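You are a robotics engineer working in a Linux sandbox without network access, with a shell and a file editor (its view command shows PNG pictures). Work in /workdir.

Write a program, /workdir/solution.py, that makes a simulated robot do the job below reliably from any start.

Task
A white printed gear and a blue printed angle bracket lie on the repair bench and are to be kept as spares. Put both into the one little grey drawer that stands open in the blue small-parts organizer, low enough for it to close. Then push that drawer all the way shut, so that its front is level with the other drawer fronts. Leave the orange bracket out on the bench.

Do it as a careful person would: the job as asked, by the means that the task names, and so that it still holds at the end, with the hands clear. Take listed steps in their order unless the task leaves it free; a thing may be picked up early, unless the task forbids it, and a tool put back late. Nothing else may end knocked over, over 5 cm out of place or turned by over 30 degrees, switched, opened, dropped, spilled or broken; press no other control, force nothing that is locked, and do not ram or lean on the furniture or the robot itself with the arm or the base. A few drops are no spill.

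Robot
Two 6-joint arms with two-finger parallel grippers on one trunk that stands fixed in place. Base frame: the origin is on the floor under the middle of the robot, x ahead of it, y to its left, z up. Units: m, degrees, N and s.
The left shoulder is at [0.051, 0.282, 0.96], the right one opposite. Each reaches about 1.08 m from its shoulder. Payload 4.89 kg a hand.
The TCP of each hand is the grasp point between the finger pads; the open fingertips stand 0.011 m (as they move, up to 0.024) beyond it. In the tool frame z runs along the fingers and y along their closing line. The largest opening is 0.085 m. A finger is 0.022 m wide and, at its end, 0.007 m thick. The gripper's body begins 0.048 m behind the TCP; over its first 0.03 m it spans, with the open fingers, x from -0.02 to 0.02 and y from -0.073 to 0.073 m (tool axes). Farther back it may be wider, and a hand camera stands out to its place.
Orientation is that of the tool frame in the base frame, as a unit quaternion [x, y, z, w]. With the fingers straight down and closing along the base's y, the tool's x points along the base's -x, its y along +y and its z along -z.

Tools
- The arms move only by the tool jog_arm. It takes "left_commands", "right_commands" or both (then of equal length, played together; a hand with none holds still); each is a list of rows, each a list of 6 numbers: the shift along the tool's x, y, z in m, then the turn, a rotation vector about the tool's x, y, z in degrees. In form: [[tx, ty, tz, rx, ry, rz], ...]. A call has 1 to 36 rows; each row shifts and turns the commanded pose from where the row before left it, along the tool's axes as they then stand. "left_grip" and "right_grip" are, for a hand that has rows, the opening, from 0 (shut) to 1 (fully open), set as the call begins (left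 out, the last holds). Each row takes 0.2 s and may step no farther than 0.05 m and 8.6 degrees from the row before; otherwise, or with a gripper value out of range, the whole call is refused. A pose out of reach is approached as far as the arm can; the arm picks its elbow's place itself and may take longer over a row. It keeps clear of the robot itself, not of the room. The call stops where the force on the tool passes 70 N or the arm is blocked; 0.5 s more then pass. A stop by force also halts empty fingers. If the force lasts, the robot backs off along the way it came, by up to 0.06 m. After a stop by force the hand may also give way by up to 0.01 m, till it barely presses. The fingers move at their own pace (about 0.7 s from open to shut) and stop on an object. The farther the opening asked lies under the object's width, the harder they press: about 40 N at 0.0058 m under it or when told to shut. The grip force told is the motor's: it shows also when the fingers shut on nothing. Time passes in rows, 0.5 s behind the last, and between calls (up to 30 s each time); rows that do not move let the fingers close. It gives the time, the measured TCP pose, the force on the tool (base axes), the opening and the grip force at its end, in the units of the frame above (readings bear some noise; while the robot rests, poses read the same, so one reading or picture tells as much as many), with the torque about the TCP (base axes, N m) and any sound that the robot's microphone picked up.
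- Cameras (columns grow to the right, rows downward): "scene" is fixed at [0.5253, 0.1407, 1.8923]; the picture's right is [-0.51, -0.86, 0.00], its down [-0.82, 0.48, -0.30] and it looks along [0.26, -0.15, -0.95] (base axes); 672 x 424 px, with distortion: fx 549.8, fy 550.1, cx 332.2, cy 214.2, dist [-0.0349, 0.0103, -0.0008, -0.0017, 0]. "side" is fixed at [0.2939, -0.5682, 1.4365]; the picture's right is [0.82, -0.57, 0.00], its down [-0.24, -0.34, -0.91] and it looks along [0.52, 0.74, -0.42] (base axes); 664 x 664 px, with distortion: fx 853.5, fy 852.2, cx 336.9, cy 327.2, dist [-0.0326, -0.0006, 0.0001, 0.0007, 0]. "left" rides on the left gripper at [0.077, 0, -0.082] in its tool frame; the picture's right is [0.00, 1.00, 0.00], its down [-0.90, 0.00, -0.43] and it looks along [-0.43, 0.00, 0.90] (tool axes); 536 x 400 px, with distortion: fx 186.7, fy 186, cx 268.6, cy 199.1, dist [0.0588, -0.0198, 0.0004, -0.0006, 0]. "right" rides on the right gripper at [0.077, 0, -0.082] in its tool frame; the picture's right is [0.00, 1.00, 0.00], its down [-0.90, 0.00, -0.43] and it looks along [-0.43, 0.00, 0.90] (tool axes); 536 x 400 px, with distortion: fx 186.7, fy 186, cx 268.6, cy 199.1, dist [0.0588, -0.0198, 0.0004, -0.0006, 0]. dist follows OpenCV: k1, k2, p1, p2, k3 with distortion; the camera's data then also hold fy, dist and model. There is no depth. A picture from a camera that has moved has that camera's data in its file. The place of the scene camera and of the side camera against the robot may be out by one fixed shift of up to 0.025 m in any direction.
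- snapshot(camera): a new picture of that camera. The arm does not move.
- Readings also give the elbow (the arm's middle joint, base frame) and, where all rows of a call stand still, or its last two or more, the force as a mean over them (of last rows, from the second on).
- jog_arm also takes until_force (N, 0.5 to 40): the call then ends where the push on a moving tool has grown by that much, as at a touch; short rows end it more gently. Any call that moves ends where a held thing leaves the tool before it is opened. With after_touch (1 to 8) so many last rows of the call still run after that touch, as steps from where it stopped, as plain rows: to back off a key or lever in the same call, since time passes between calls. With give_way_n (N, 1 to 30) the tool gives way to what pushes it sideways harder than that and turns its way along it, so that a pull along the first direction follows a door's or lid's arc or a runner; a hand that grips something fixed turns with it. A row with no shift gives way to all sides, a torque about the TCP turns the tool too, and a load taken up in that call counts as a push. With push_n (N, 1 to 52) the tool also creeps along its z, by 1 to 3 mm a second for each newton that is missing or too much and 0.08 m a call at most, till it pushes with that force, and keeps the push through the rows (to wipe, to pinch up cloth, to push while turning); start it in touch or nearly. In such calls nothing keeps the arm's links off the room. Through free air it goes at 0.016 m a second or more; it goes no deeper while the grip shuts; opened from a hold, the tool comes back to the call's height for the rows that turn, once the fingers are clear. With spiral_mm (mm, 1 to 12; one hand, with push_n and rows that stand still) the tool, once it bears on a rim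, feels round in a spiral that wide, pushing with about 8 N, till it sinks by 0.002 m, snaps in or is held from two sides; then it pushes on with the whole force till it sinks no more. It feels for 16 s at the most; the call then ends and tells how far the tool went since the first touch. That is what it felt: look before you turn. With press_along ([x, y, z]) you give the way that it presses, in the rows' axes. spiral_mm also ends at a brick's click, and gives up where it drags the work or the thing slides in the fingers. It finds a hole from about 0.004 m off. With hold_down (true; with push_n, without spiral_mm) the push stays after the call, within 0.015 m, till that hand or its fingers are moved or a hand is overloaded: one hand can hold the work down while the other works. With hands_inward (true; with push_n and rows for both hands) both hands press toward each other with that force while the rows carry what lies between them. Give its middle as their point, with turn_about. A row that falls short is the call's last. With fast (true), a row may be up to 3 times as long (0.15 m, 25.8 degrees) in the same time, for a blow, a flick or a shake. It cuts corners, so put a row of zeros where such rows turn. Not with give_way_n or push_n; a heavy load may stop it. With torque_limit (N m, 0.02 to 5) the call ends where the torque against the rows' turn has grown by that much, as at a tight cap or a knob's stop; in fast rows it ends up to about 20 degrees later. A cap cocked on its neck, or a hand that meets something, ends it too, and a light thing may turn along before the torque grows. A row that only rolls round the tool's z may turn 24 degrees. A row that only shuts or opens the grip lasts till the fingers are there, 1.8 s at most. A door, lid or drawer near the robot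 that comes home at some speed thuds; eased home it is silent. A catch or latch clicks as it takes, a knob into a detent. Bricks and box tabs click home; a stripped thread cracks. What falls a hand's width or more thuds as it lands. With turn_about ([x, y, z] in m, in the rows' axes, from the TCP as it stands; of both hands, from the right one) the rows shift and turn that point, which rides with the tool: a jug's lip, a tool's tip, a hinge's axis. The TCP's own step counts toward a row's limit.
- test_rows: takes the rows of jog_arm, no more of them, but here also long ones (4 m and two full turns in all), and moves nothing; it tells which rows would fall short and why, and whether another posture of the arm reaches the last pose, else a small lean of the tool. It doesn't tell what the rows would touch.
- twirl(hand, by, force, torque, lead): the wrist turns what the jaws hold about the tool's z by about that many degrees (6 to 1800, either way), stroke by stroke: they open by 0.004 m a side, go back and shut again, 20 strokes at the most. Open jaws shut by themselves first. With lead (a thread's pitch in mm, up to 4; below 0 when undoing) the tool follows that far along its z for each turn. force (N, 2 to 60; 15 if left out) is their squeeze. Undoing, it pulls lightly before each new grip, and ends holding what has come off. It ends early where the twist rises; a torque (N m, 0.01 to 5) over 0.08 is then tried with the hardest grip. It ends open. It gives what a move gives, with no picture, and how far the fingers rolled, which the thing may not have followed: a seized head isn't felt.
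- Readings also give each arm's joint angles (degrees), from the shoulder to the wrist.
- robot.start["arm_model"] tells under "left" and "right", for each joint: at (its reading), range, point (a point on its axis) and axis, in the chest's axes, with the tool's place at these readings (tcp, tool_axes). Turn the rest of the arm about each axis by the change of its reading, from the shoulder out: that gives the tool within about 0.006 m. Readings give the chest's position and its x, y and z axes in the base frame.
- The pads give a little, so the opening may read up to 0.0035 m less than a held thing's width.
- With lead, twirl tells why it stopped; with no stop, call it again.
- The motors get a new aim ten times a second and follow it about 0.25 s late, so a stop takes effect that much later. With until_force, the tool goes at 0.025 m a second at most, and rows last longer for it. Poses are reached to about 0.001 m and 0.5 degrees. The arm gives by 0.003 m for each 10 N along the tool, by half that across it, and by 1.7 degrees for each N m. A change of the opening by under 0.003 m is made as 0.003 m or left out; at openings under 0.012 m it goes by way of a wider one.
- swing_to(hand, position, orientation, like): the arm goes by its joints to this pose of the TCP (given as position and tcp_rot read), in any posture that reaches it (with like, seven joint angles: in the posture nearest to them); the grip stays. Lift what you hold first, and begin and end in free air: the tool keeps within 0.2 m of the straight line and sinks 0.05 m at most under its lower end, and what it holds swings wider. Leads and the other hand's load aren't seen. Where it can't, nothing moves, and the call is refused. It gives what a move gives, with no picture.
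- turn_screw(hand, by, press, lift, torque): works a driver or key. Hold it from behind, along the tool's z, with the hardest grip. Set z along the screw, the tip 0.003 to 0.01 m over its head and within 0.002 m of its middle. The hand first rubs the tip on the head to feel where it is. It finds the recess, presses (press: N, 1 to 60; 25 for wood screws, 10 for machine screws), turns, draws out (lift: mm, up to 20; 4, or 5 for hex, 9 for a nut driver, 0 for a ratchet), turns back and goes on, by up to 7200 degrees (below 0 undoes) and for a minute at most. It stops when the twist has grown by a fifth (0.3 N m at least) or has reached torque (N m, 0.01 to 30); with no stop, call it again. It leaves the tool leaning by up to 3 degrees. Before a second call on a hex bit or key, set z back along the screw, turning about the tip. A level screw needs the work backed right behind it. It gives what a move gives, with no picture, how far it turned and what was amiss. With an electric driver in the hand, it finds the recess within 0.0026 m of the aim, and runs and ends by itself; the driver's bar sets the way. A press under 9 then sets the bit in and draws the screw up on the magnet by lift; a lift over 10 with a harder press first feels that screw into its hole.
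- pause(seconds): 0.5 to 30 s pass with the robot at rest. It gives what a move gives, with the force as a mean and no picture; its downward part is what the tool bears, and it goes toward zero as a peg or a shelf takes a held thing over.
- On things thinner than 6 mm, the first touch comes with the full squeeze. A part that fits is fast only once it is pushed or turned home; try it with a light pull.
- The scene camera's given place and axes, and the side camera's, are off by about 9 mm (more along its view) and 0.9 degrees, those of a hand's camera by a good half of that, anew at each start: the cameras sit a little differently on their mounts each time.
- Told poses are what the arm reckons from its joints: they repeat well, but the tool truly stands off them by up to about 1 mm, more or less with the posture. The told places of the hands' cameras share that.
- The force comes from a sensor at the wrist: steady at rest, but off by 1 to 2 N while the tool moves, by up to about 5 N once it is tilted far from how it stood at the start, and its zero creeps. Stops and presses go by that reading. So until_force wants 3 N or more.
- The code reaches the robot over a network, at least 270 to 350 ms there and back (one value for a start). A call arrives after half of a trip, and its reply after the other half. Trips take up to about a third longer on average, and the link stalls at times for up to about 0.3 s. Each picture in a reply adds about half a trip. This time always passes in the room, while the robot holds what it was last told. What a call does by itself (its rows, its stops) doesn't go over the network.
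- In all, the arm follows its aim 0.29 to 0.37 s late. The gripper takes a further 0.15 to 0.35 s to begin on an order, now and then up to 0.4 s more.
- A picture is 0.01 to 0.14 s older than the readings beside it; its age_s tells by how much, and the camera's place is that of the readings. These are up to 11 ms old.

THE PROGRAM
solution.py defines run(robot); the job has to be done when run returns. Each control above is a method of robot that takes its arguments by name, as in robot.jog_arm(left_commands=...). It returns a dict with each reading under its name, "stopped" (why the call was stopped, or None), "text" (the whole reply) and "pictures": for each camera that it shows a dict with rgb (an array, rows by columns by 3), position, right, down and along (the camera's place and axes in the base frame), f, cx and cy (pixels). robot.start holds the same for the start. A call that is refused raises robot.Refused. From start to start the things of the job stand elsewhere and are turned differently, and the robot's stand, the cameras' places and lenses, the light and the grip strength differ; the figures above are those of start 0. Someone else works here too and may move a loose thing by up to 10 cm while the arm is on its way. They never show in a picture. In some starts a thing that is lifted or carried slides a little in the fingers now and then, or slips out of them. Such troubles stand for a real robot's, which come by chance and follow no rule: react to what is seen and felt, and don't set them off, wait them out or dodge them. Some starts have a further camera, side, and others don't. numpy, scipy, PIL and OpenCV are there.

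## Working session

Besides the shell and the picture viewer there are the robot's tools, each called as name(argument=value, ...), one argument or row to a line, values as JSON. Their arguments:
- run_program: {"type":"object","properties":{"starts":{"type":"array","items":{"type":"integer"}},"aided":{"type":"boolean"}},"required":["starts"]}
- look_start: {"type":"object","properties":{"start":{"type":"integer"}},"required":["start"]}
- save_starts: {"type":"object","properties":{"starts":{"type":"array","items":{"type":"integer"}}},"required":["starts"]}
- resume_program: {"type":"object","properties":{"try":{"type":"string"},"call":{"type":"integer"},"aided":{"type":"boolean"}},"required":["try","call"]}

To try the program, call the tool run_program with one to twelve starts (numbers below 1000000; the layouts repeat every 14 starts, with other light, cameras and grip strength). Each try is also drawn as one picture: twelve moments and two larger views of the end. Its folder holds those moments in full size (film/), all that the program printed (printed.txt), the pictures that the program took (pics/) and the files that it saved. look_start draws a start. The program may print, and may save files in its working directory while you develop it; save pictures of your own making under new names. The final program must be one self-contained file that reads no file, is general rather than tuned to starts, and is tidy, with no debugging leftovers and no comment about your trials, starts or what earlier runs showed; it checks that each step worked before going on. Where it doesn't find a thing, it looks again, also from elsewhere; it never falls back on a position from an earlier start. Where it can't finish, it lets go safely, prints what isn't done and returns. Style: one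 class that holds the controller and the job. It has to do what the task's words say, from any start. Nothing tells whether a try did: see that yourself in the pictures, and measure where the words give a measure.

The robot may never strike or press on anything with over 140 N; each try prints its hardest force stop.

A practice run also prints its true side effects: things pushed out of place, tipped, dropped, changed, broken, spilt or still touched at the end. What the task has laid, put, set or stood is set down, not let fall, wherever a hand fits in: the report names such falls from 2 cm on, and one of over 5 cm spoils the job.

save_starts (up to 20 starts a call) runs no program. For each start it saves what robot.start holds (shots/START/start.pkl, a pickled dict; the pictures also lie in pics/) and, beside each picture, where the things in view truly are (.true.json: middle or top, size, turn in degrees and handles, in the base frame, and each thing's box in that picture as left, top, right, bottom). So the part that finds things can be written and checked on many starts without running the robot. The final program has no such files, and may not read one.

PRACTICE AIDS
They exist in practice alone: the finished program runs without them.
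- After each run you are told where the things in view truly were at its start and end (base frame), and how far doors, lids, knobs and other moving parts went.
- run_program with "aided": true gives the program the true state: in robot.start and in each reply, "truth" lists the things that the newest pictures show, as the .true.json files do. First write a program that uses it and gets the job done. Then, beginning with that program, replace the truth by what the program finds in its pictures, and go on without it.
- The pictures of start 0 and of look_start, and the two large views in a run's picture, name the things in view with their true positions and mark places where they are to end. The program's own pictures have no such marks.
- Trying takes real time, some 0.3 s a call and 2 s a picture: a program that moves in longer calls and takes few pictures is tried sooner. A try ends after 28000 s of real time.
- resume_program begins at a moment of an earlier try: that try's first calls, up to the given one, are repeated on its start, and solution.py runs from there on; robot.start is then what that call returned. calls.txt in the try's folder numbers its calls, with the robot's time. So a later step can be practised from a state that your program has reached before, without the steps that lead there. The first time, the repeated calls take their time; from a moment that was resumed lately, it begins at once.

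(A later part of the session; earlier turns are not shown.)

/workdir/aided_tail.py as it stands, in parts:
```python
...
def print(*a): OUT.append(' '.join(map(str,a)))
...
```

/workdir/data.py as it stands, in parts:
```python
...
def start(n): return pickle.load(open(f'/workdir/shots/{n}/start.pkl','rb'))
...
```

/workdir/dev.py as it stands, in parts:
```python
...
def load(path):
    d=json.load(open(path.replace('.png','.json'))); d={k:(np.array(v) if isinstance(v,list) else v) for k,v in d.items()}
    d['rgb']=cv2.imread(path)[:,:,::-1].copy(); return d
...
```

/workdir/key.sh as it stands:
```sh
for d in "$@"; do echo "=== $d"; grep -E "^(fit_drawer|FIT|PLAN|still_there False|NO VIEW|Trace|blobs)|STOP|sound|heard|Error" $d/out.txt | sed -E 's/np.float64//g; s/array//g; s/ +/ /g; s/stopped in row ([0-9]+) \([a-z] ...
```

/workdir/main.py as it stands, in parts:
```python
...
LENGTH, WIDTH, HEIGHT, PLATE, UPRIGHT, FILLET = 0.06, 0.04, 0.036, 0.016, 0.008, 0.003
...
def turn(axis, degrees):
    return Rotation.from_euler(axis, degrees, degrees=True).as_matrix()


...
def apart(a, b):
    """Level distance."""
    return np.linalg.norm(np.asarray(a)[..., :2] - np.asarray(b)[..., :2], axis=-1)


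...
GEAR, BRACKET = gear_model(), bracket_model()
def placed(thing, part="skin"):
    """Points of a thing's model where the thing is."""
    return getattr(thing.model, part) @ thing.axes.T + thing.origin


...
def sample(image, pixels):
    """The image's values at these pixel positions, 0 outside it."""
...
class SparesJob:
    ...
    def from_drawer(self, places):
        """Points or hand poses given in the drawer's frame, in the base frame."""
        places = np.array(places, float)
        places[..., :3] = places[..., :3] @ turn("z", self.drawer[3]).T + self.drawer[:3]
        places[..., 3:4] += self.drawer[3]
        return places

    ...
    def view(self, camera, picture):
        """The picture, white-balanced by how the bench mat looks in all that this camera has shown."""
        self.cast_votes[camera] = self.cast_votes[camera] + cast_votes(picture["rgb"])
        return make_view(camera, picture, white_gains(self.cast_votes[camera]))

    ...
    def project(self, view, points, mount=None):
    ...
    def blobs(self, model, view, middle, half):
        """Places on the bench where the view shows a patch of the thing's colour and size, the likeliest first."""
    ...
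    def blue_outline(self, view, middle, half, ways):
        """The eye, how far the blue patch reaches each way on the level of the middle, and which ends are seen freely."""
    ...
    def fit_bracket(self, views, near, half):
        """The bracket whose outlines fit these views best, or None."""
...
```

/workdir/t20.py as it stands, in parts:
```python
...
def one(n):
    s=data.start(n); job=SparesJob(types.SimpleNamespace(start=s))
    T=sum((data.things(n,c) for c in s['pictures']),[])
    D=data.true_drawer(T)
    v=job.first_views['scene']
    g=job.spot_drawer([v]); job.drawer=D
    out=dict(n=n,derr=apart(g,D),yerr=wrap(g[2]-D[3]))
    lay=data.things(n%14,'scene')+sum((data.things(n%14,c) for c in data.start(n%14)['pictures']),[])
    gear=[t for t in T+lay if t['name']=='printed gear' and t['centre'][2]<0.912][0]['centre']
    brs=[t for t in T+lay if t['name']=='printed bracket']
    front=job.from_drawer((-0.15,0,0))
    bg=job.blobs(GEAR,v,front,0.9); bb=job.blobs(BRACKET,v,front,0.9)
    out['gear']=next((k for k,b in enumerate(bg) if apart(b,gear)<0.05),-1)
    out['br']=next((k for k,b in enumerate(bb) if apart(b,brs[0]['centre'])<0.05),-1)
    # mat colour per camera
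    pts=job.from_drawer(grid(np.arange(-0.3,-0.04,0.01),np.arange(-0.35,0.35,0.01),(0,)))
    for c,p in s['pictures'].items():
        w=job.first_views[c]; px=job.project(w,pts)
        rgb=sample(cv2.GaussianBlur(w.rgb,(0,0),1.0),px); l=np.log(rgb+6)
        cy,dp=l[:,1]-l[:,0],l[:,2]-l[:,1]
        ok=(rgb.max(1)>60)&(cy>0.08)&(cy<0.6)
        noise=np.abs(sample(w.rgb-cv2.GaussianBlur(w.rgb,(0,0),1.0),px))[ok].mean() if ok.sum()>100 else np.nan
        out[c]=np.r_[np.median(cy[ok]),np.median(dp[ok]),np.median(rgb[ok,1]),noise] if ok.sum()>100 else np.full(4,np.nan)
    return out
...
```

```bash
cd /workdir; for n in 223 279 220 245 207; do W=165 bash key.sh runs/019_start$n | grep -v "FORCE$" | sed -E 's/\[[-0-9. ]+\] \[[-0-9. ]+\] err/err/' | cut -c1-150; done
```

```text
=== runs/019_start223
Trace guess 0 [ 0.6516 0.6719 77.9733]
fit_drawer 1 True True share 0.24 err [ 0.0293 -0.0091 0. 32.9733 0. ] 0.2s
fit_drawer 1 True True share 0.18 err [ 0.0293 -0.0291 0. 32.9733 0. ] 0.2s
fit_drawer 1 True True share 0.23 err [ 0.0293 0.0109 0. 32.9733 0. ] 0.2s
fit_drawer 1 True True share 0.19 err [ 0.0093 -0.0091 0. 32.9733 0. ] 0.3s
fit_drawer 1 True True share 0.17 err [ 0.0093 -0.0291 0. 32.9733 0. ] 0.3s
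fit_drawer 1 True True share 0.19 err [ 0.0093 0.0109 0. 32.9733 0. ] 0.3s
fit_drawer 1 True True share 0.24 err [ 0.0493 -0.0091 0. 32.9733 0. ] 0.3s
fit_drawer 1 True True share 0.25 err [ 0.0493 -0.0291 0. 32.9733 0. ] 0.3s
fit_drawer 1 True True share 0.24 err [ 0.0493 0.0109 0. 32.9733 0. ] 0.3s
Trace guess 1 [ 0.6381 0.689 46.0533]
fit_drawer 1 True True share 0.86 err [ 0.0036 0.0014 -0. -0.3348 0.0001] 0.2s
fit_drawer 4 True True share 0.92 err [0.0002 0.0013 0.0002 0.2318 0.0004] 0.
blobs gear scene [[0.545, 0.578], [0.874, 0.155], [0.763, 0.439], [0.515, 0.68], [0.876, 0.328]]
blobs gear left [[0.525, 0.568], [0.424, 0.676]]
FIT gear (0, ([0.5259, 0.5693, 0.9002]), 0, 'D', ([-0.1269, -0.0156, 0. ])) true [([0.525, 0.568, 0.909], 158.0, 0)] 0.7s
PLAN ('left', ([ 0.524, 0.568, 0.935, 30. , 10. ]), 0.018, (0.55), '->', ([0.083, 0. , 0.047]), 0, (25.0), (1.29)) 4.6s
still_there False [[0.604, 0.579, 0.909]]
blobs gear left [[0.6, 0.579], [0.416, 0.674]]
FIT gear (0, ([0.6043, 0.5803, 0.9002]), 0, 'D', ([-0.0639, -0.0634, 0. ])) true [([0.604, 0.579, 0.909], 167.0, 0)] 0.7s
PLAN ('left', ([ 0.603, 0.578, 0.935, 60. , 10. ]), 0.018, (0.64), '->', ([0.083, 0. , 0.047]), 0, (25.0), (1.29)) 4.6s
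fit_drawer 3 False False share 0.94 err [0.0008 0.001 0.0002 0.2318 0.0003] 0.
FIT gear (0, ([0.6691, 0.7357, 0.9082]), 0, 'D', ([ 0.0911, -0.0001, 0.008 ])) true [([0.669, 0.734, 0.917], 150.0, 0)] 0.8s
blobs bracket scene [[0.518, 0.463], [0.201, 1.395], [0.281, 1.262]]
blobs bracket left [[0.497, 0.454]]
FIT bracket (0, ([0.4955, 0.4517, 0.9002]), 47, 'D', ([-0.2327, -0.0768, 0. ])) true [([0.494, 0.449, 0.918], 46.0, 0), ([0.607, 0.325, 0.918], -135.0
PLAN ('left', ([ 0.516, 0.468, 0.944, -43.454, 10. ]), 0.008, (0.32), '->', ([0.037, 0.01 , 0.052]), 0, (10.0), (0.87)) 2.0s
still_there False [[0.494, 0.449, 0.918], [0.607, 0.325, 0.918]]
blobs bracket left [[0.498, 0.454]]
FIT bracket (0, ([0.4955, 0.4517, 0.9002]), 47, 'D', ([-0.2327, -0.0768, 0. ])) true [([0.494, 0.449, 0.918], 46.0, 0), ([0.607, 0.325, 0.918], -135.0
PLAN ('left', ([ 0.513, 0.471, 0.945, -43.297, 25. ]), 0.008, (0.62), '->', ([0.036, 0.01 , 0.055]), 0, (20.0), (1.4)) 2.0s
still_there False [[0.494, 0.449, 0.918], [0.607, 0.325, 0.918]]
blobs bracket left [[0.498, 0.453]]
FIT bracket (0, ([0.4954, 0.4516, 0.9002]), 47, 'D', ([-0.2328, -0.0769, 0. ])) true [([0.494, 0.449, 0.918], 46.0, 0), ([0.607, 0.325, 0.918], -135.0
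PLAN ('left', ([ 0.511, 0.473, 0.944, 136.662, 10. ]), 0.008, (1.18), '->', ([ 0.037, -0.01 , 0.052]), 0, (10.0), (0.87)) 1.8s
fit_drawer 3 False False share 0.95 err [0.0008 0.0009 0.0002 0.2318 0.0003] 0
FIT bracket (0, ([0.6158, 0.7045, 0.9082]), -45, 'D', ([0.0315, 0.0158, 0.008 ])) true [([0.616, 0.704, 0.926], -45.0, 0), ([0.607, 0.325, 0.918], -13
fit_drawer 2 True False share 0.90 err [-0.0001 0.0018 -0. 0.0681 -0.0001] 0.3s
=== runs/019_start279
Trace guess 0 [ 0.5869 0.6648 45.0726]
fit_drawer 1 True True share 0.90 err [-0.0051 -0.0064 0. -0.0527 0.0001] 0.3s
fit_drawer 4 True True share 0.92 err [-0.0012 -0.0013 0. 0.0308 0.0004] 1.0s
blobs gear scene [[0.506, 0.57], [0.395, 0.675], [0.703, 0.409], [0.78, 0.328], [0.156, 1.027]]
blobs gear left [[0.522, 0.566], [0.414, 0.672]]
FIT gear (0, ([0.5242, 0.5667, 0.9 ]), 0, 'D', ([-0.1271, -0.0158, 0. ])) true [([0.525, 0.568, 0.909], 158.0, 0)] 0.6s
PLAN ('left', ([ 0.522, 0.565, 0.935, 30. , 10. ]), 0.018, (0.55), '->', ([0.083, 0. , 0.047]), 0, (25.0), (1.29)) 4.3s
still_there False [[0.579, 0.496, 0.909]]
blobs gear left [[0.574, 0.496], [0.416, 0.672]]
FIT gear (0, ([0.5783, 0.4946, 0.9 ]), 0, 'D', ([-0.1399, -0.1051, 0. ])) true [([0.579, 0.496, 0.909], 163.0, 0)] 0.6s
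PLAN ('left', ([ 0.576, 0.493, 0.935, 30. , 10. ]), 0.018, (0.55), '->', ([0.083, 0. , 0.047]), 0, (25.0), (1.29)) 4.6s
fit_drawer 3 False False share 0.93 err [-0.0007 -0.0008 0. 0.0308 0.0003] 0.3s
FIT gear (0, ([0.6649, 0.7309, 0.908 ]), 0, 'D', ([0.0879, 0.0007, 0.008 ])) true [([0.666, 0.732, 0.917], 179.0, 0)] 0.8s
blobs bracket scene [[0.475, 0.453], [0.193, 1.164], [0.237, 1.228]]
blobs bracket left [[0.497, 0.452]]
FIT bracket (0, ([0.4938, 0.4491, 0.9 ]), 46, 'D', ([-0.2325, -0.0774, 0. ])) true [([0.494, 0.449, 0.918], 46.0, 0), ([0.607, 0.325, 0.918], -135.0, 
PLAN ('left', ([ 0.514, 0.466, 0.944, -43.928, 10. ]), 0.008, (0.32), '->', ([0.037, 0.01 , 0.052]), 0, (10.0), (1.4)) 1.6s
still_there False [[0.494, 0.449, 0.918], [0.607, 0.325, 0.918]]
blobs bracket left [[0.497, 0.452]]
FIT bracket (0, ([0.4936, 0.4489, 0.9 ]), 46, 'D', ([-0.2327, -0.0774, 0. ])) true [([0.494, 0.449, 0.918], 46.0, 0), ([0.607, 0.325, 0.918], -135.0, 
PLAN ('left', ([ 0.509, 0.47 , 0.944, 135.954, 10. ]), 0.008, (1.17), '->', ([ 0.037, -0.01 , 0.052]), 0, (10.0), (1.4)) 1.7s
 [190] l carry/carry/travel/move 16 [ 0.5868 0.6287 1.0414 53.4578 9.494 ] w 0.0 F [-0.2, -0.5, -0.4] STOP r12 the held thing left the tool; the comma
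blobs bracket left [[0.554, 0.625]]
FIT bracket (0, ([0.5512, 0.6254, 0.9 ]), -18, 'D', ([-0.0671, 0.0066, 0. ])) true [([0.552, 0.626, 0.918], -18.0, 0), ([0.607, 0.325, 0.918], -135.0,
PLAN ('left', ([ 0.574, 0.612, 0.943, 71.706, 0. ]), 0.008, (1.61), '->', ([ 0.028, -0.01 , 0.05 ]), 0, (0.0), (1.4)) 2.0s
fit_drawer 3 False False share 0.92 err [-0.0006 -0.0007 0. 0.0308 0.0003] 0.2s
FIT bracket (0, ([0.614 , 0.7022, 0.908 ]), -44, 'D', ([0.0314, 0.0164, 0.008 ])) true [([0.616, 0.704, 0.926], -45.0, 0), ([0.607, 0.325, 0.918], -13
fit_drawer 2 True False share 0.87 err [-0.0009 -0.0015 0.0002 -0.0495 0.0001] 0.
=== runs/019_start220
Trace guess 0 [0.8946 0.011 0.4089]
fit_drawer 1 True True share 0.86 err [-0.0024 -0.0028 0. -0.4835 -0.0004] 0.3s
fit_drawer 4 True True share 0.89 err [-0.0008 -0.0003 0. 0.139 0.0004] 0.9s
blobs gear scene [[0.628, -0.031], [0.765, 0.154], [0.798, -0.248], [0.8, -0.407]]
fit_drawer 3 False True share 0.92 err [-0.0005 -0.0003 0. 0.139 0. ] 0.6s
blobs gear right [[0.627, -0.051]]
FIT gear (0, ([ 0.6275, -0.0508, 0.9 ]), 0, 'D', ([-0.2721, -0.0458, 0. ])) true [([0.628, -0.05, 0.909], -86.0, 0)] 0.7s
PLAN ('right', ([ 0.624, -0.052, 0.935, 15. , 15. ]), 0.018, (1.17), '->', ([0.08 , 0.005, 0.048]), 10, (35.0), (1.97)) 2.6s
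fit_drawer 3 False False share 0.91 err [ 0.0001 -0.0003 0. 0.139 -0.0003] 0.3s
FIT gear (0, ([0.9875, 0.0028, 0.908 ]), 0, 'D', ([0.0874, 0.007 , 0.008 ])) true [([0.988, 0.003, 0.917], -94.0, 0)] 0.9s
blobs bracket scene [[0.74, -0.285]]
blobs bracket right [[0.742, -0.307]]
FIT bracket (0, ([ 0.7417, -0.3049, 0.9 ]), -79, 'D', ([-0.1592, -0.3002, 0. ])) true [([0.742, -0.304, 0.918], -79.0, 0), ([0.661, -0.25, 0.918], 180
PLAN ('right', ([ 0.747, -0.33 , 0.945, 10.555, 20. ]), 0.008, (0.36), '->', ([ 0.031, -0.018, 0.053]), 0, (20.0), (3.74)) 2.2s
fit_drawer 3 False False share 0.97 err [ 0.0001 -0.0003 0. 0.139 -0.0003] 0.2s
FIT bracket None true [([0.928, -0.027, 0.926], -90.0, 0)] 0.3s
fit_drawer 3 False False share 0.91 err [-0.0002 -0.0003 0. 0.139 -0. ] 0.3s
FIT bracket None true [([0.928, -0.027, 0.926], -90.0, 0)] 0.0s
blobs bracket right []
blobs bracket scene []
blobs bracket side [[0.945, 0.604], [1.075, 0.637], [0.943, 0.718], [1.023, 0.61]]
blobs bracket left [[1.062, 0.636], [0.949, 0.64]]
FIT bracket None true [([0.928, -0.027, 0.926], -90.0, 0)] 0.2s
FIT bracket None true [([0.928, -0.027, 0.926], -90.0, 0)] 0.3s
blobs bracket left [[1.01, 0.616]]
FIT bracket None true [([0.928, -0.027, 0.926], -90.0, 0)] 0.3s
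fit_drawer 3 False False share 0.93 err [ 0.0001 -0.0003 0. 0.139 -0.0003] 0.2s
FIT bracket (0, ([ 0.9269, -0.0272, 0.908 ]), -89, 'D', ([ 0.0268, -0.0229, 0.008 ])) true [([0.928, -0.027, 0.926], -90.0, 0), ([0.661, -0.25, 0.918]
fit_drawer 2 True False share 0.89 err [-0.0001 -0.0008 0.0001 0.0663 -0.0003] 
=== runs/019_start245
Trace guess 0 [ 0.9367 -0.0705 -0.0533]
fit_drawer 1 True True share 0.67 err [-0.0308 -0.0098 0. -0.0533 0. ] 0.3s
fit_drawer 1 True True share 0.85 err [-0.0002 -0.001 -0. -0.1124 -0.0007] 0.3s
fit_drawer 4 True True share 0.90 err [ 0.0005 -0.0019 0.0001 -0.003 0.0001] 0.9
blobs gear scene [[0.754, -0.009], [0.808, 0.07], [0.737, -0.608], [0.732, -0.933], [0.836, -0.362], [1.105, -0.166]]
blobs gear right [[0.764, -0.001], [0.819, 0.081]]
FIT gear (0, ([0.7656, 0.0003, 0.9001]), 0, 'D', ([-0.1849, 0.0562, 0. ])) true [([0.765, 0.002, 0.909], 166.0, 0)] 0.7s
PLAN ('right', ([ 0.76 , -0.001, 0.936, 15. , 20. ]), 0.018, (2.06), '->', ([ 0.076, -0. , 0.049]), 0, (45.0), (2.77)) 2.6s
still_there False [[0.727, 0.036, 0.909]]
blobs gear right [[0.726, 0.034], [0.818, 0.081]]
FIT gear (0, ([0.7274, 0.035 , 0.9001]), 0, 'D', ([-0.2231, 0.0909, 0. ])) true [([0.727, 0.036, 0.909], 151.0, 0)] 0.7s
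PLAN ('right', ([ 0.723, 0.032, 0.936, 30. , 20. ]), 0.018, (2.06), '->', ([0.076, 0. , 0.049]), 0, (45.0), (2.77)) 2.4s
still_there False [[0.727, 0.036, 0.909]]
blobs gear right [[0.726, 0.034], [0.806, 0.085]]
FIT gear (0, ([0.7278, 0.0358, 0.9001]), 0, 'D', ([-0.2227, 0.0917, 0. ])) true [([0.727, 0.036, 0.909], 151.0, 0)] 0.6s
PLAN ('right', ([ 0.723, 0.037, 0.936, -15. , 20. ]), 0.018, (2.11), '->', ([0.076, 0. , 0.049]), 0, (45.0), (2.77)) 2.6s
fit_drawer 3 False False share 0.96 err [ 0.0002 -0.0019 0.0001 -0.003 0. ] 0.2s
FIT gear (0, ([ 1.0415, -0.0589, 0.9081]), 0, 'D', ([ 0.0903, -0.003 , 0.008 ])) true [([1.041, -0.058, 0.917], 164.0, 0)] 0.7s
blobs bracket scene [[0.667, -0.379], [0.942, -0.664], [0.999, -0.663]]
blobs bracket right [[0.677, -0.373]]
FIT bracket (0, ([ 0.6774, -0.3721, 0.9001]), -157, 'D', ([-0.2738, -0.3162, 0. ])) true [([0.677, -0.371, 0.918], -157.0, 0), ([0.678, -0.3, 0.918], 
PLAN ('right', ([ 0.654, -0.383, 0.945, -66.861, 20. ]), 0.008, (0.92), '->', ([ 0.03 , -0.018, 0.056]), 0, (30.0), (5.0)) 4.0s
fit_drawer 3 False False share 0.96 err [ 0.0002 -0.0019 0.0001 -0.003 0.0001] 0
FIT bracket (0, ([ 0.9853, -0.0481, 0.9081]), -91, 'D', ([0.0341, 0.0078, 0.008 ])) true [([0.986, -0.047, 0.926], -91.0, 0), ([0.678, -0.3, 0.918], 1
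fit_drawer 2 True False share 0.88 err [ 0.0012 -0.0017 0.0001 -0.0223 0.0001] 
=== runs/019_start207
Trace guess 0 [ 0.8838 0.0015 -0.4671]
fit_drawer 1 True True share 0.83 err [ 0.0006 -0.0048 0. -0.7386 -0.0002] 0.3s
fit_drawer 4 True True share 0.89 err [ 0.0004 -0.0014 0. 0.1895 0.0003] 0.9s
blobs gear scene [[0.638, -0.073], [0.801, -0.277], [0.896, -0.051], [1.024, 0.475], [1.078, 0.528]]
fit_drawer 3 False True share 0.94 err [ 0.0004 -0.0014 0. 0.1895 0.0003] 0.6s
blobs gear right [[0.657, -0.077]]
FIT gear (0, ([ 0.6591, -0.0762, 0.9 ]), 0, 'D', ([-0.2416, -0.0699, 0. ])) true [([0.659, -0.075, 0.909], 149.0, 0)] 0.7s
PLAN ('right', ([ 0.655, -0.077, 0.935, 15. , 15. ]), 0.018, (1.17), '->', ([0.08 , 0.005, 0.048]), 10, (35.0), (1.99)) 2.4s
still_there False [[0.7, -0.122, 0.909]]
blobs gear right [[0.698, -0.123]]
FIT gear (0, ([ 0.701 , -0.1219, 0.9 ]), 0, 'D', ([-0.1998, -0.1158, 0. ])) true [([0.7, -0.122, 0.909], 147.0, 0)] 0.7s
PLAN ('right', ([ 0.697, -0.123, 0.935, 15. , 15. ]), 0.018, (1.17), '->', ([0.08 , 0.005, 0.048]), 10, (35.0), (1.99)) 2.8s
fit_drawer 3 False False share 0.98 err [-0.0008 -0.0014 0. 0.1895 0.002 ] 0.2s
FIT gear (0, ([0.9894, 0.0018, 0.908 ]), 0, 'D', ([0.0902, 0.0069, 0.008 ])) true [([0.99, 0.002, 0.917], 144.0, 0)] 0.8s
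blobs bracket scene [[0.735, -0.083], [0.859, -0.618], [0.947, 0.64], [1.047, 0.649]]
blobs bracket right [[0.754, -0.087]]
FIT bracket (0, ([ 0.7539, -0.0868, 0.9 ]), 157, 'D', ([-0.1455, -0.0809, 0. ])) true [([0.754, -0.086, 0.918], 157.0, 0), ([0.66, -0.25, 0.918], 180.
PLAN ('right', ([ 0.73 , -0.076, 0.945, 67.406, 20. ]), 0.008, (0.37), '->', ([0.032, 0.01 , 0.054]), 0, (25.0), (3.23)) 1.9s
fit_drawer 3 False False share 0.96 err [-0.0008 -0.0014 0. 0.1895 0.0018] 0.3s
FIT bracket (0, ([ 0.9324, -0.0223, 0.908 ]), 92, 'D', ([ 0.0332, -0.017 , 0.008 ])) true [([0.934, -0.022, 0.926], 91.0, 0)] 0.3s
fit_drawer 2 True False share 0.87 err [-0.0003 -0.0005 0.0001 0.0967 -0.0004]
```

```bash
cd /workdir && cat > t23.py <<'E'
# still_there pictures with the sample points
import sys,pickle,types,numpy as np,cv2,data,re
from main import *
tiles=[]
for run in sys.argv[1:]:
    L=pickle.load(open(f'runs/{run}/log.pkl','rb')); n=int(run.split('start')[1])
    job=SparesJob(types.SimpleNamespace(start=data.start(n)))
    txt=open(f'runs/{run}/out.txt').read().split('\n')
    last=None
    for i,l in enumerate(txt):
        m=re.match(r"FIT (\w+) \((\d), array\(\[(.*?)\]\), (-?\d+)",l)
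        if m:
            model=GEAR if m[1]=='gear' else BRACKET; rest=model.rests[int(m[2])]
            last=types.SimpleNamespace(model=model,rest=rest,axes=turn('z',float(m[4]))@rest.axes,origin=np.array([float(x) for x in m[3].split(',')]))
        m=re.match(r"\s+pic (\d+) (\w+)",l)
        if m:
            e=L[int(m[1])]; v=job.view(e['cam'],e['pic']); job.mounts=e['mounts']
            if 'still_there' in l:
                px=job.project(v,placed(last,'inner')); clear=sample(v.clear,px)>0.9; val=sample(getattr(v,last.model.colour),px)
                print(run,m[1],txt[i+1][:18],last.model.name,clear.sum(),val[clear].mean().round(2) if clear.any() else None)
                if 'False' in txt[i+1]:
                    im=np.uint8(np.clip(v.rgb,0,255))[...,::-1].copy(); mk=cv2.cvtColor(np.uint8(255*getattr(v,last.model.colour)),cv2.COLOR_GRAY2BGR)
                    c=px.mean(0).astype(int); x0,y0=np.clip(c[0]-80,0,376),np.clip(c[1]-80,0,240)
                    im,mk=(cv2.resize(a[y0:y0+160,x0:x0+160],None,fx=2,fy=2) for a in(im,mk))
                    for p,k in zip(px,clear): cv2.circle(mk,tuple(((p-(x0,y0))*2).astype(int)),2,(0,0,255) if k else (0,160,0),-1)
                    cv2.putText(im,f'{n}:{m[1]}',(5,20),0,0.7,(0,0,255),2); tiles.append(np.hstack([im,mk]))
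tiles+= [tiles[0]*0]*(len(tiles)%2)
cv2.imwrite('v/a.png',np.vstack([np.hstack(tiles[i:i+2]) for i in range(0,len(tiles),2)]))
E
python t23.py 019_start{223,279,245,207,220,253,259,244}
```

```text
019_start223 12 still_there False  gear 22 0.0
019_start223 18 still_there True [ gear 16 0.79
019_start223 27 still_there False  bracket 106 0.69
019_start223 33 still_there False  bracket 124 0.61
019_start223 39 still_there True [ bracket 180 0.97
019_start279 9 still_there False  gear 24 0.0
019_start279 15 still_there True [ gear 24 0.99
019_start279 24 still_there False  bracket 120 0.66
019_start279 30 still_there True [ bracket 180 0.98
019_start279 36 still_there True [ bracket 143 0.92
019_start245 9 still_there False  gear 11 0.0
019_start245 15 still_there False  gear 15 0.48
019_start245 21 still_there True [ gear 5 0.76
019_start245 30 still_there True [ bracket 18 1.0
019_start207 12 still_there False  gear 24 0.0
019_start207 18 still_there True [ gear 24 0.83
019_start207 27 still_there True [ bracket 85 1.0
019_start220 12 still_there True [ gear 24 0.9
019_start220 21 still_there True [ bracket 165 0.98
019_start253 9 still_there True [ gear 24 0.73
019_start253 18 still_there True [ bracket 180 0.93
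019_start259 9 still_there True [ gear 18 0.86
019_start259 18 still_there True [ bracket 24 1.0
019_start244 9 still_there True [ gear 24 0.9
019_start244 18 still_there True [ bracket 84 0.81
```

View /workdir/v/a.png

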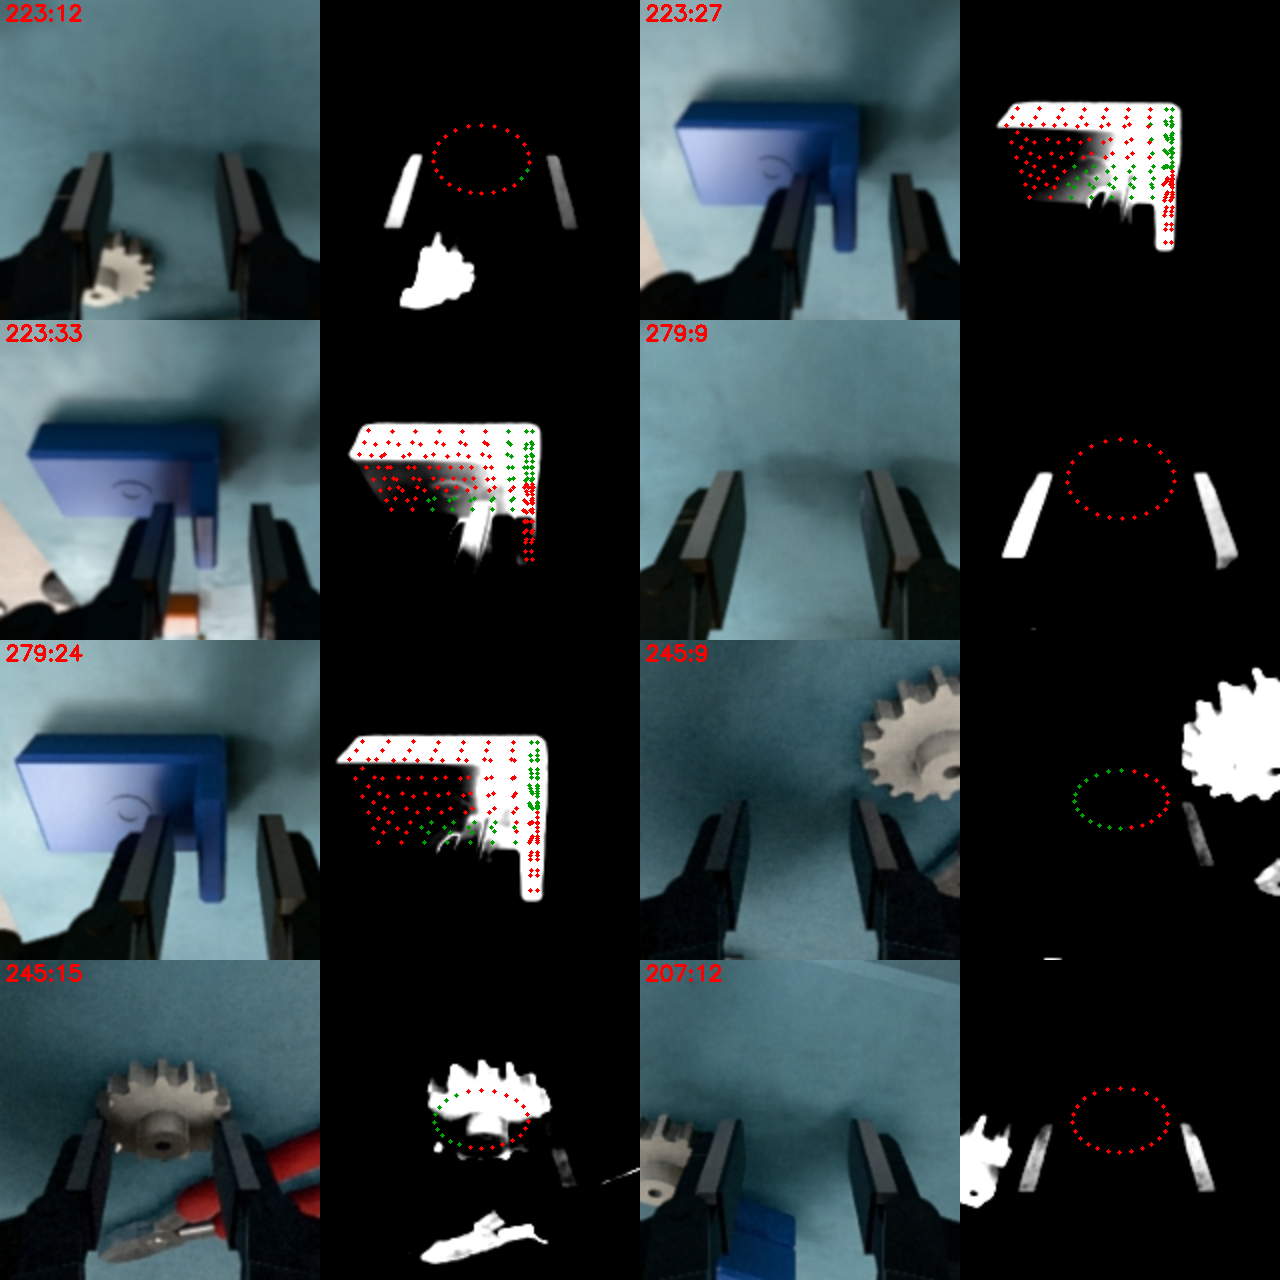

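```bash
cd /workdir && grep -n "pic \|FIT" runs/019_start220/out.txt | sed -n 20,40p | cut -c1-120; cat > t24.py <<'E'
import sys,pickle,types,numpy as np,cv2,data,re
from main import *
run=sys.argv[1]; ks=list(map(int,sys.argv[2:]))
L=pickle.load(open(f'runs/{run}/log.pkl','rb')); n=int(run.split('start')[1])
job=SparesJob(types.SimpleNamespace(start=data.start(n)))
tiles=[]
for k,e in enumerate(L):
    if 'pic' not in e: continue
    v=job.view(e['cam'],e['pic']); job.mounts=e['mounts']; job.drawer=e['drawer']
    if k in ks:
        t=[t for t in e['truth'] if t['name']=='printed bracket'][0]
        c=job.project(v,np.array(t['centre'])).astype(int); x0,y0=np.clip(c[0]-70,0,396),np.clip(c[1]-70,0,260)
        im=np.uint8(np.clip(v.rgb,0,255))[...,::-1].copy(); mk=np.uint8(255*np.stack([v.blue,v.blue,0.4*(1-v.clear)],-1))
        im,mk=(cv2.resize(a[y0:y0+140,x0:x0+140],None,fx=1.5,fy=1.5) for a in(im,mk)); cv2.putText(im,f'{n}:{k}',(5,20),0,0.6,(0,0,255),2)
        tiles.append(np.hstack([im,mk]))
tiles+= [tiles[0]*0]*(-len(tiles)%3)
cv2.imwrite('v/a.png',np.vstack([np.hstack(tiles[i:i+3]) for i in range(0,len(tiles),3)]))
E
grep "pic " runs/019_start220/out.txt | grep inspect_drawer | awk '{print $2}' | tail -9 | xargs python t24.py 019_start220
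```

```text
77:   pic 18 right ['find', 'inspect_bench', 'look']
80:   pic 19 right ['find', 'inspect_bench', 'look']
81:FIT bracket (0, array([ 0.7417, -0.3049,  0.9   ]), -79, 'D', array([-0.1592, -0.3002,  0.    ])) true [([0.742, -0.3
86:   pic 21 right ['pick', 'still_there', 'still_there']
97:   pic 22 right ['find', 'inspect_drawer', 'look']
100:   pic 23 right ['find', 'inspect_drawer', 'look']
103:   pic 24 right ['find', 'inspect_drawer', 'look']
105:FIT bracket None true [([0.928, -0.027, 0.926], -90.0, 0)] 0.3s
108:   pic 25 right ['find', 'inspect_drawer', 'look']
111:   pic 26 right ['find', 'inspect_drawer', 'look']
114:   pic 27 right ['find', 'inspect_drawer', 'look']
116:FIT bracket None true [([0.928, -0.027, 0.926], -90.0, 0)] 0.0s
119:   pic 28 right ['find', 'look_over', 'look']
122:   pic 29 scene ['stow', 'find', 'leads']
124:   pic 30 side ['stow', 'find', 'leads']
128:   pic 31 left ['find', 'look_over', 'look']
132:   pic 32 left ['find', 'inspect_bench', 'look']
135:   pic 33 left ['find', 'inspect_bench', 'look']
138:   pic 34 left ['find', 'inspect_bench', 'look']
139:FIT bracket None true [([0.928, -0.027, 0.926], -90.0, 0)] 0.2s
142:   pic 35 left ['find', 'inspect_bench', 'look']
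```

View /workdir/v/a.png

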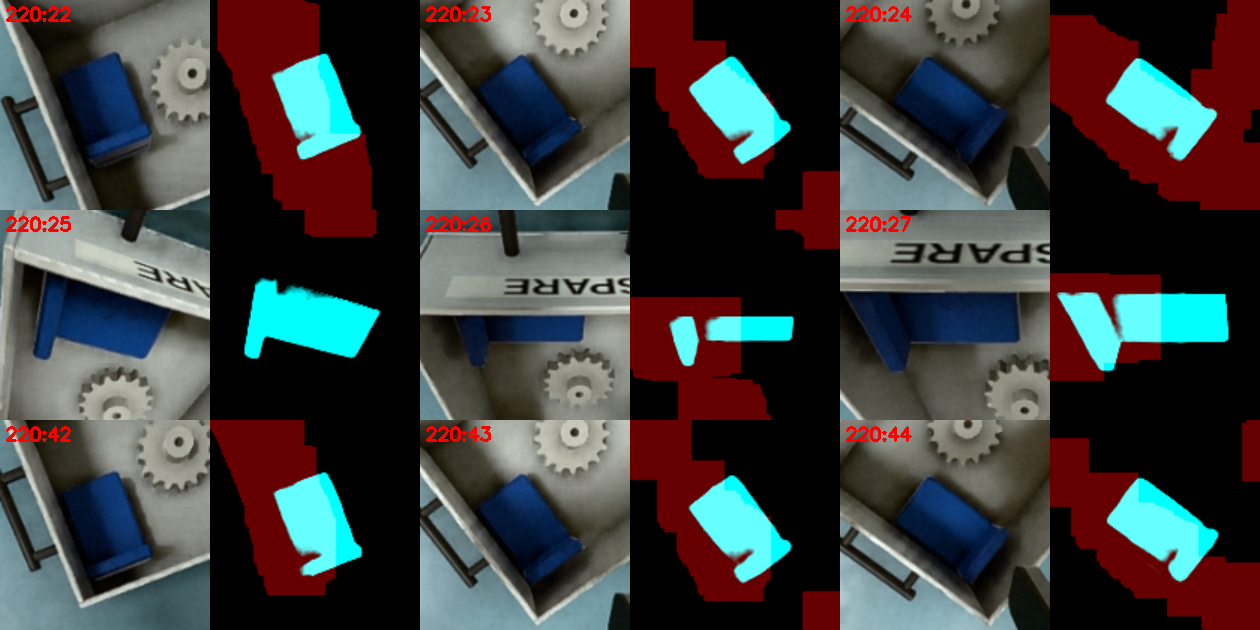

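```bash
cd /workdir && cat > t25.py <<'E'
# replay all logged bracket fits
import sys,pickle,types,numpy as np,cv2,data,re,glob,os
from multiprocessing import Pool
import main
from main import *
def cases(run,name):
    L=pickle.load(open(f'{run}/log.pkl','rb')); n=int(run.split('start')[1])
    job=SparesJob(types.SimpleNamespace(start=data.start(n if os.path.exists(f'shots/{n}') else n%14)))
    if not os.path.exists(f'shots/{n}'): job.cast_votes=dict.fromkeys(job.mounts,0)
    views=[]; blobs=[]; deep=False; over=None
    for l in open(f'{run}/out.txt').read().split('\n'):
        m=re.match(r"\s+pic (\d+) (\w+)",l)
        if m:
            k=int(m[1]); e=L[k]; v=job.view(e['cam'],e['pic']); v.k=k; views.append(v); job.mounts=e['mounts']; job.drawer=e['drawer']; tag=l
            if 'look_over' in l: over=v
            if 'inspect_drawer' not in l: deep=False
        m=re.match(r"blobs \w+ (left|right) (.*)",l)
        if m: blobs=eval(m[2])
        if l.startswith('FIT'):
            if 'inspect_drawer' in tag:
                args=(views[-3:],job.from_drawer((0.15 if deep else 0.068,0,0.024)),0.052); kind='deep' if deep else 'drawer'; deep=(not deep) and 'None' in l
            else:
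                if not blobs: continue
                args=([over]+views[-3:],np.r_[blobs.pop(0),0.912],0.025); kind='bench'
            if l.startswith('FIT '+name):
                T=[t for t in e['truth'] or [] if t['name']=='printed '+name]
                yield job,kind,args,T,k
def one(run):
    out=[]; seen=[]
    ls=main.least_squares
    for job,kind,args,T,k in cases(run,'bracket'):
        fits=[]
        def spy(*a,**kw):
            r=ls(*a,**kw); fits.append(r); return r
        main.least_squares=spy
        frees=[]; bo=job.blue_outline
        job.blue_outline=lambda *a:(lambda o:(frees.append(o[2].sum()) if o else None,o)[1])(SparesJob.blue_outline(job,*a))
        th=job.fit_bracket(*args); main.least_squares=ls
        best=min(fits,key=lambda r:r.cost) if fits else None
        T=[t for t in T if apart(t['centre'],args[1])<0.09]
        err=None
        if T and best is not None:
            t=min(T,key=lambda t:apart(t['centre'],best.x))
            err=(apart(t['centre'],placed(th,'corners').mean(0)*0+th.origin+th.axes@(0,0,HEIGHT/2)) if th else apart(t['centre'],best.x))
        out.append((run[5:],k,kind,bool(th),best and best.cost,sum(frees),len(frees),err,bool(T)))
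    return out
if __name__=='__main__':
    runs=[os.path.dirname(f) for f in sorted(glob.glob('runs/0*/out.txt')) if f[5:8]>='006' and os.path.exists(os.path.dirname(f)+'/log.pkl')]
    R=sum(Pool(2).map(one,runs),[])
    pickle.dump(R,open('t25.pkl','wb'))
    for kind in('bench','drawer','deep'):
        ok=[r for r in R if r[2]==kind and r[3] and r[7] is not None]
        if ok: print(kind,len(ok),'cost pct',np.percentile([r[4] for r in ok],[50,90,100]).round(1),'err mm',(1000*np.percentile([r[7] for r in ok],[50,90,100])).round(1))
    for r in R:
        if r[4] and (not r[3] or r[4]>0.6*(10+r[5]) or r[7] is None or r[7]>0.003): print(r[:4],'cost %.0f'%r[4],'free',r[5],'views',r[6],'err',r[7] and round(1000*r[7],1))
        elif not r[4] and r[8]: print(r[:4],'no outlines')
E
time python t25.py
```

```text
bench 81 cost pct [20.5 67.8 87.3] err mm [1.1 1.9 3. ]
drawer 47 cost pct [ 7.1 18.4 49.5] err mm [2.1 3.  4.2]
('007_start3', 21, 'drawer', True) cost 6 free 32 views 3 err 3.4
('008_start13', 16, 'bench', True) cost 73 free 96 views 4 err 2.0
('008_start20', 27, 'drawer', True) cost 7 free 27 views 3 err 3.0
('008_start8', 24, 'drawer', True) cost 12 free 33 views 3 err 4.2
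('009_start13', 61, 'bench', True) cost 71 free 96 views 4 err 1.7
('009_start13', 78, 'drawer', True) cost 49 free 54 views 3 err 2.4
('009_start3', 34, 'drawer', True) cost 35 free 54 views 3 err 4.1
('010_start13', 80, 'bench', True) cost 47 free 96 views 4 err None
('010_start13', 85, 'drawer', True) cost 15 free 47 views 3 err None
('010_start5', 50, 'drawer', True) cost 9 free 34 views 3 err 3.1
('012_start13', 12, 'bench', True) cost 74 free 96 views 4 err 1.5
('012_start13', 20, 'bench', True) cost 68 free 96 views 4 err 1.6
('012_start8', 36, 'drawer', True) cost 11 free 23 views 3 err 3.7
('013_start10', 36, 'drawer', True) cost 10 free 11 views 3 err 3.0
('013_start13', 31, 'bench', True) cost 67 free 96 views 4 err 1.8
('019_start220', 24, 'drawer', False) cost 61 free 20 views 3 err 4.2
('019_start220', 34, 'bench', False) cost 1681 free 73 views 4 err None
('019_start220', 37, 'bench', False) cost 1822 free 67 views 4 err None
('019_start220', 41, 'bench', False) cost 1417 free 50 views 4 err None
('019_start223', 25, 'bench', True) cost 73 free 96 views 4 err 3.0
('019_start223', 31, 'bench', True) cost 76 free 96 views 4 err 3.0
('019_start223', 37, 'bench', True) cost 75 free 96 views 4 err 3.0
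('019_start279', 22, 'bench', True) cost 85 free 96 views 4 err 0.2
('019_start279', 28, 'bench', True) cost 87 free 96 views 4 err 0.3
real	0m55.797s
user	1m40.944s
sys	0m7.008s
```

```bash
cd /workdir && python t24.py 019_start279 19 20 21 22 && cp v/a.png v/b.png && python t24.py 019_start223 22 23 24 25 && python -c "
import cv2,numpy as np
cv2.imwrite('v/a.png',np.vstack([cv2.imread('v/b.png'),cv2.imread('v/a.png')]))"
```

```text
(no output)
```

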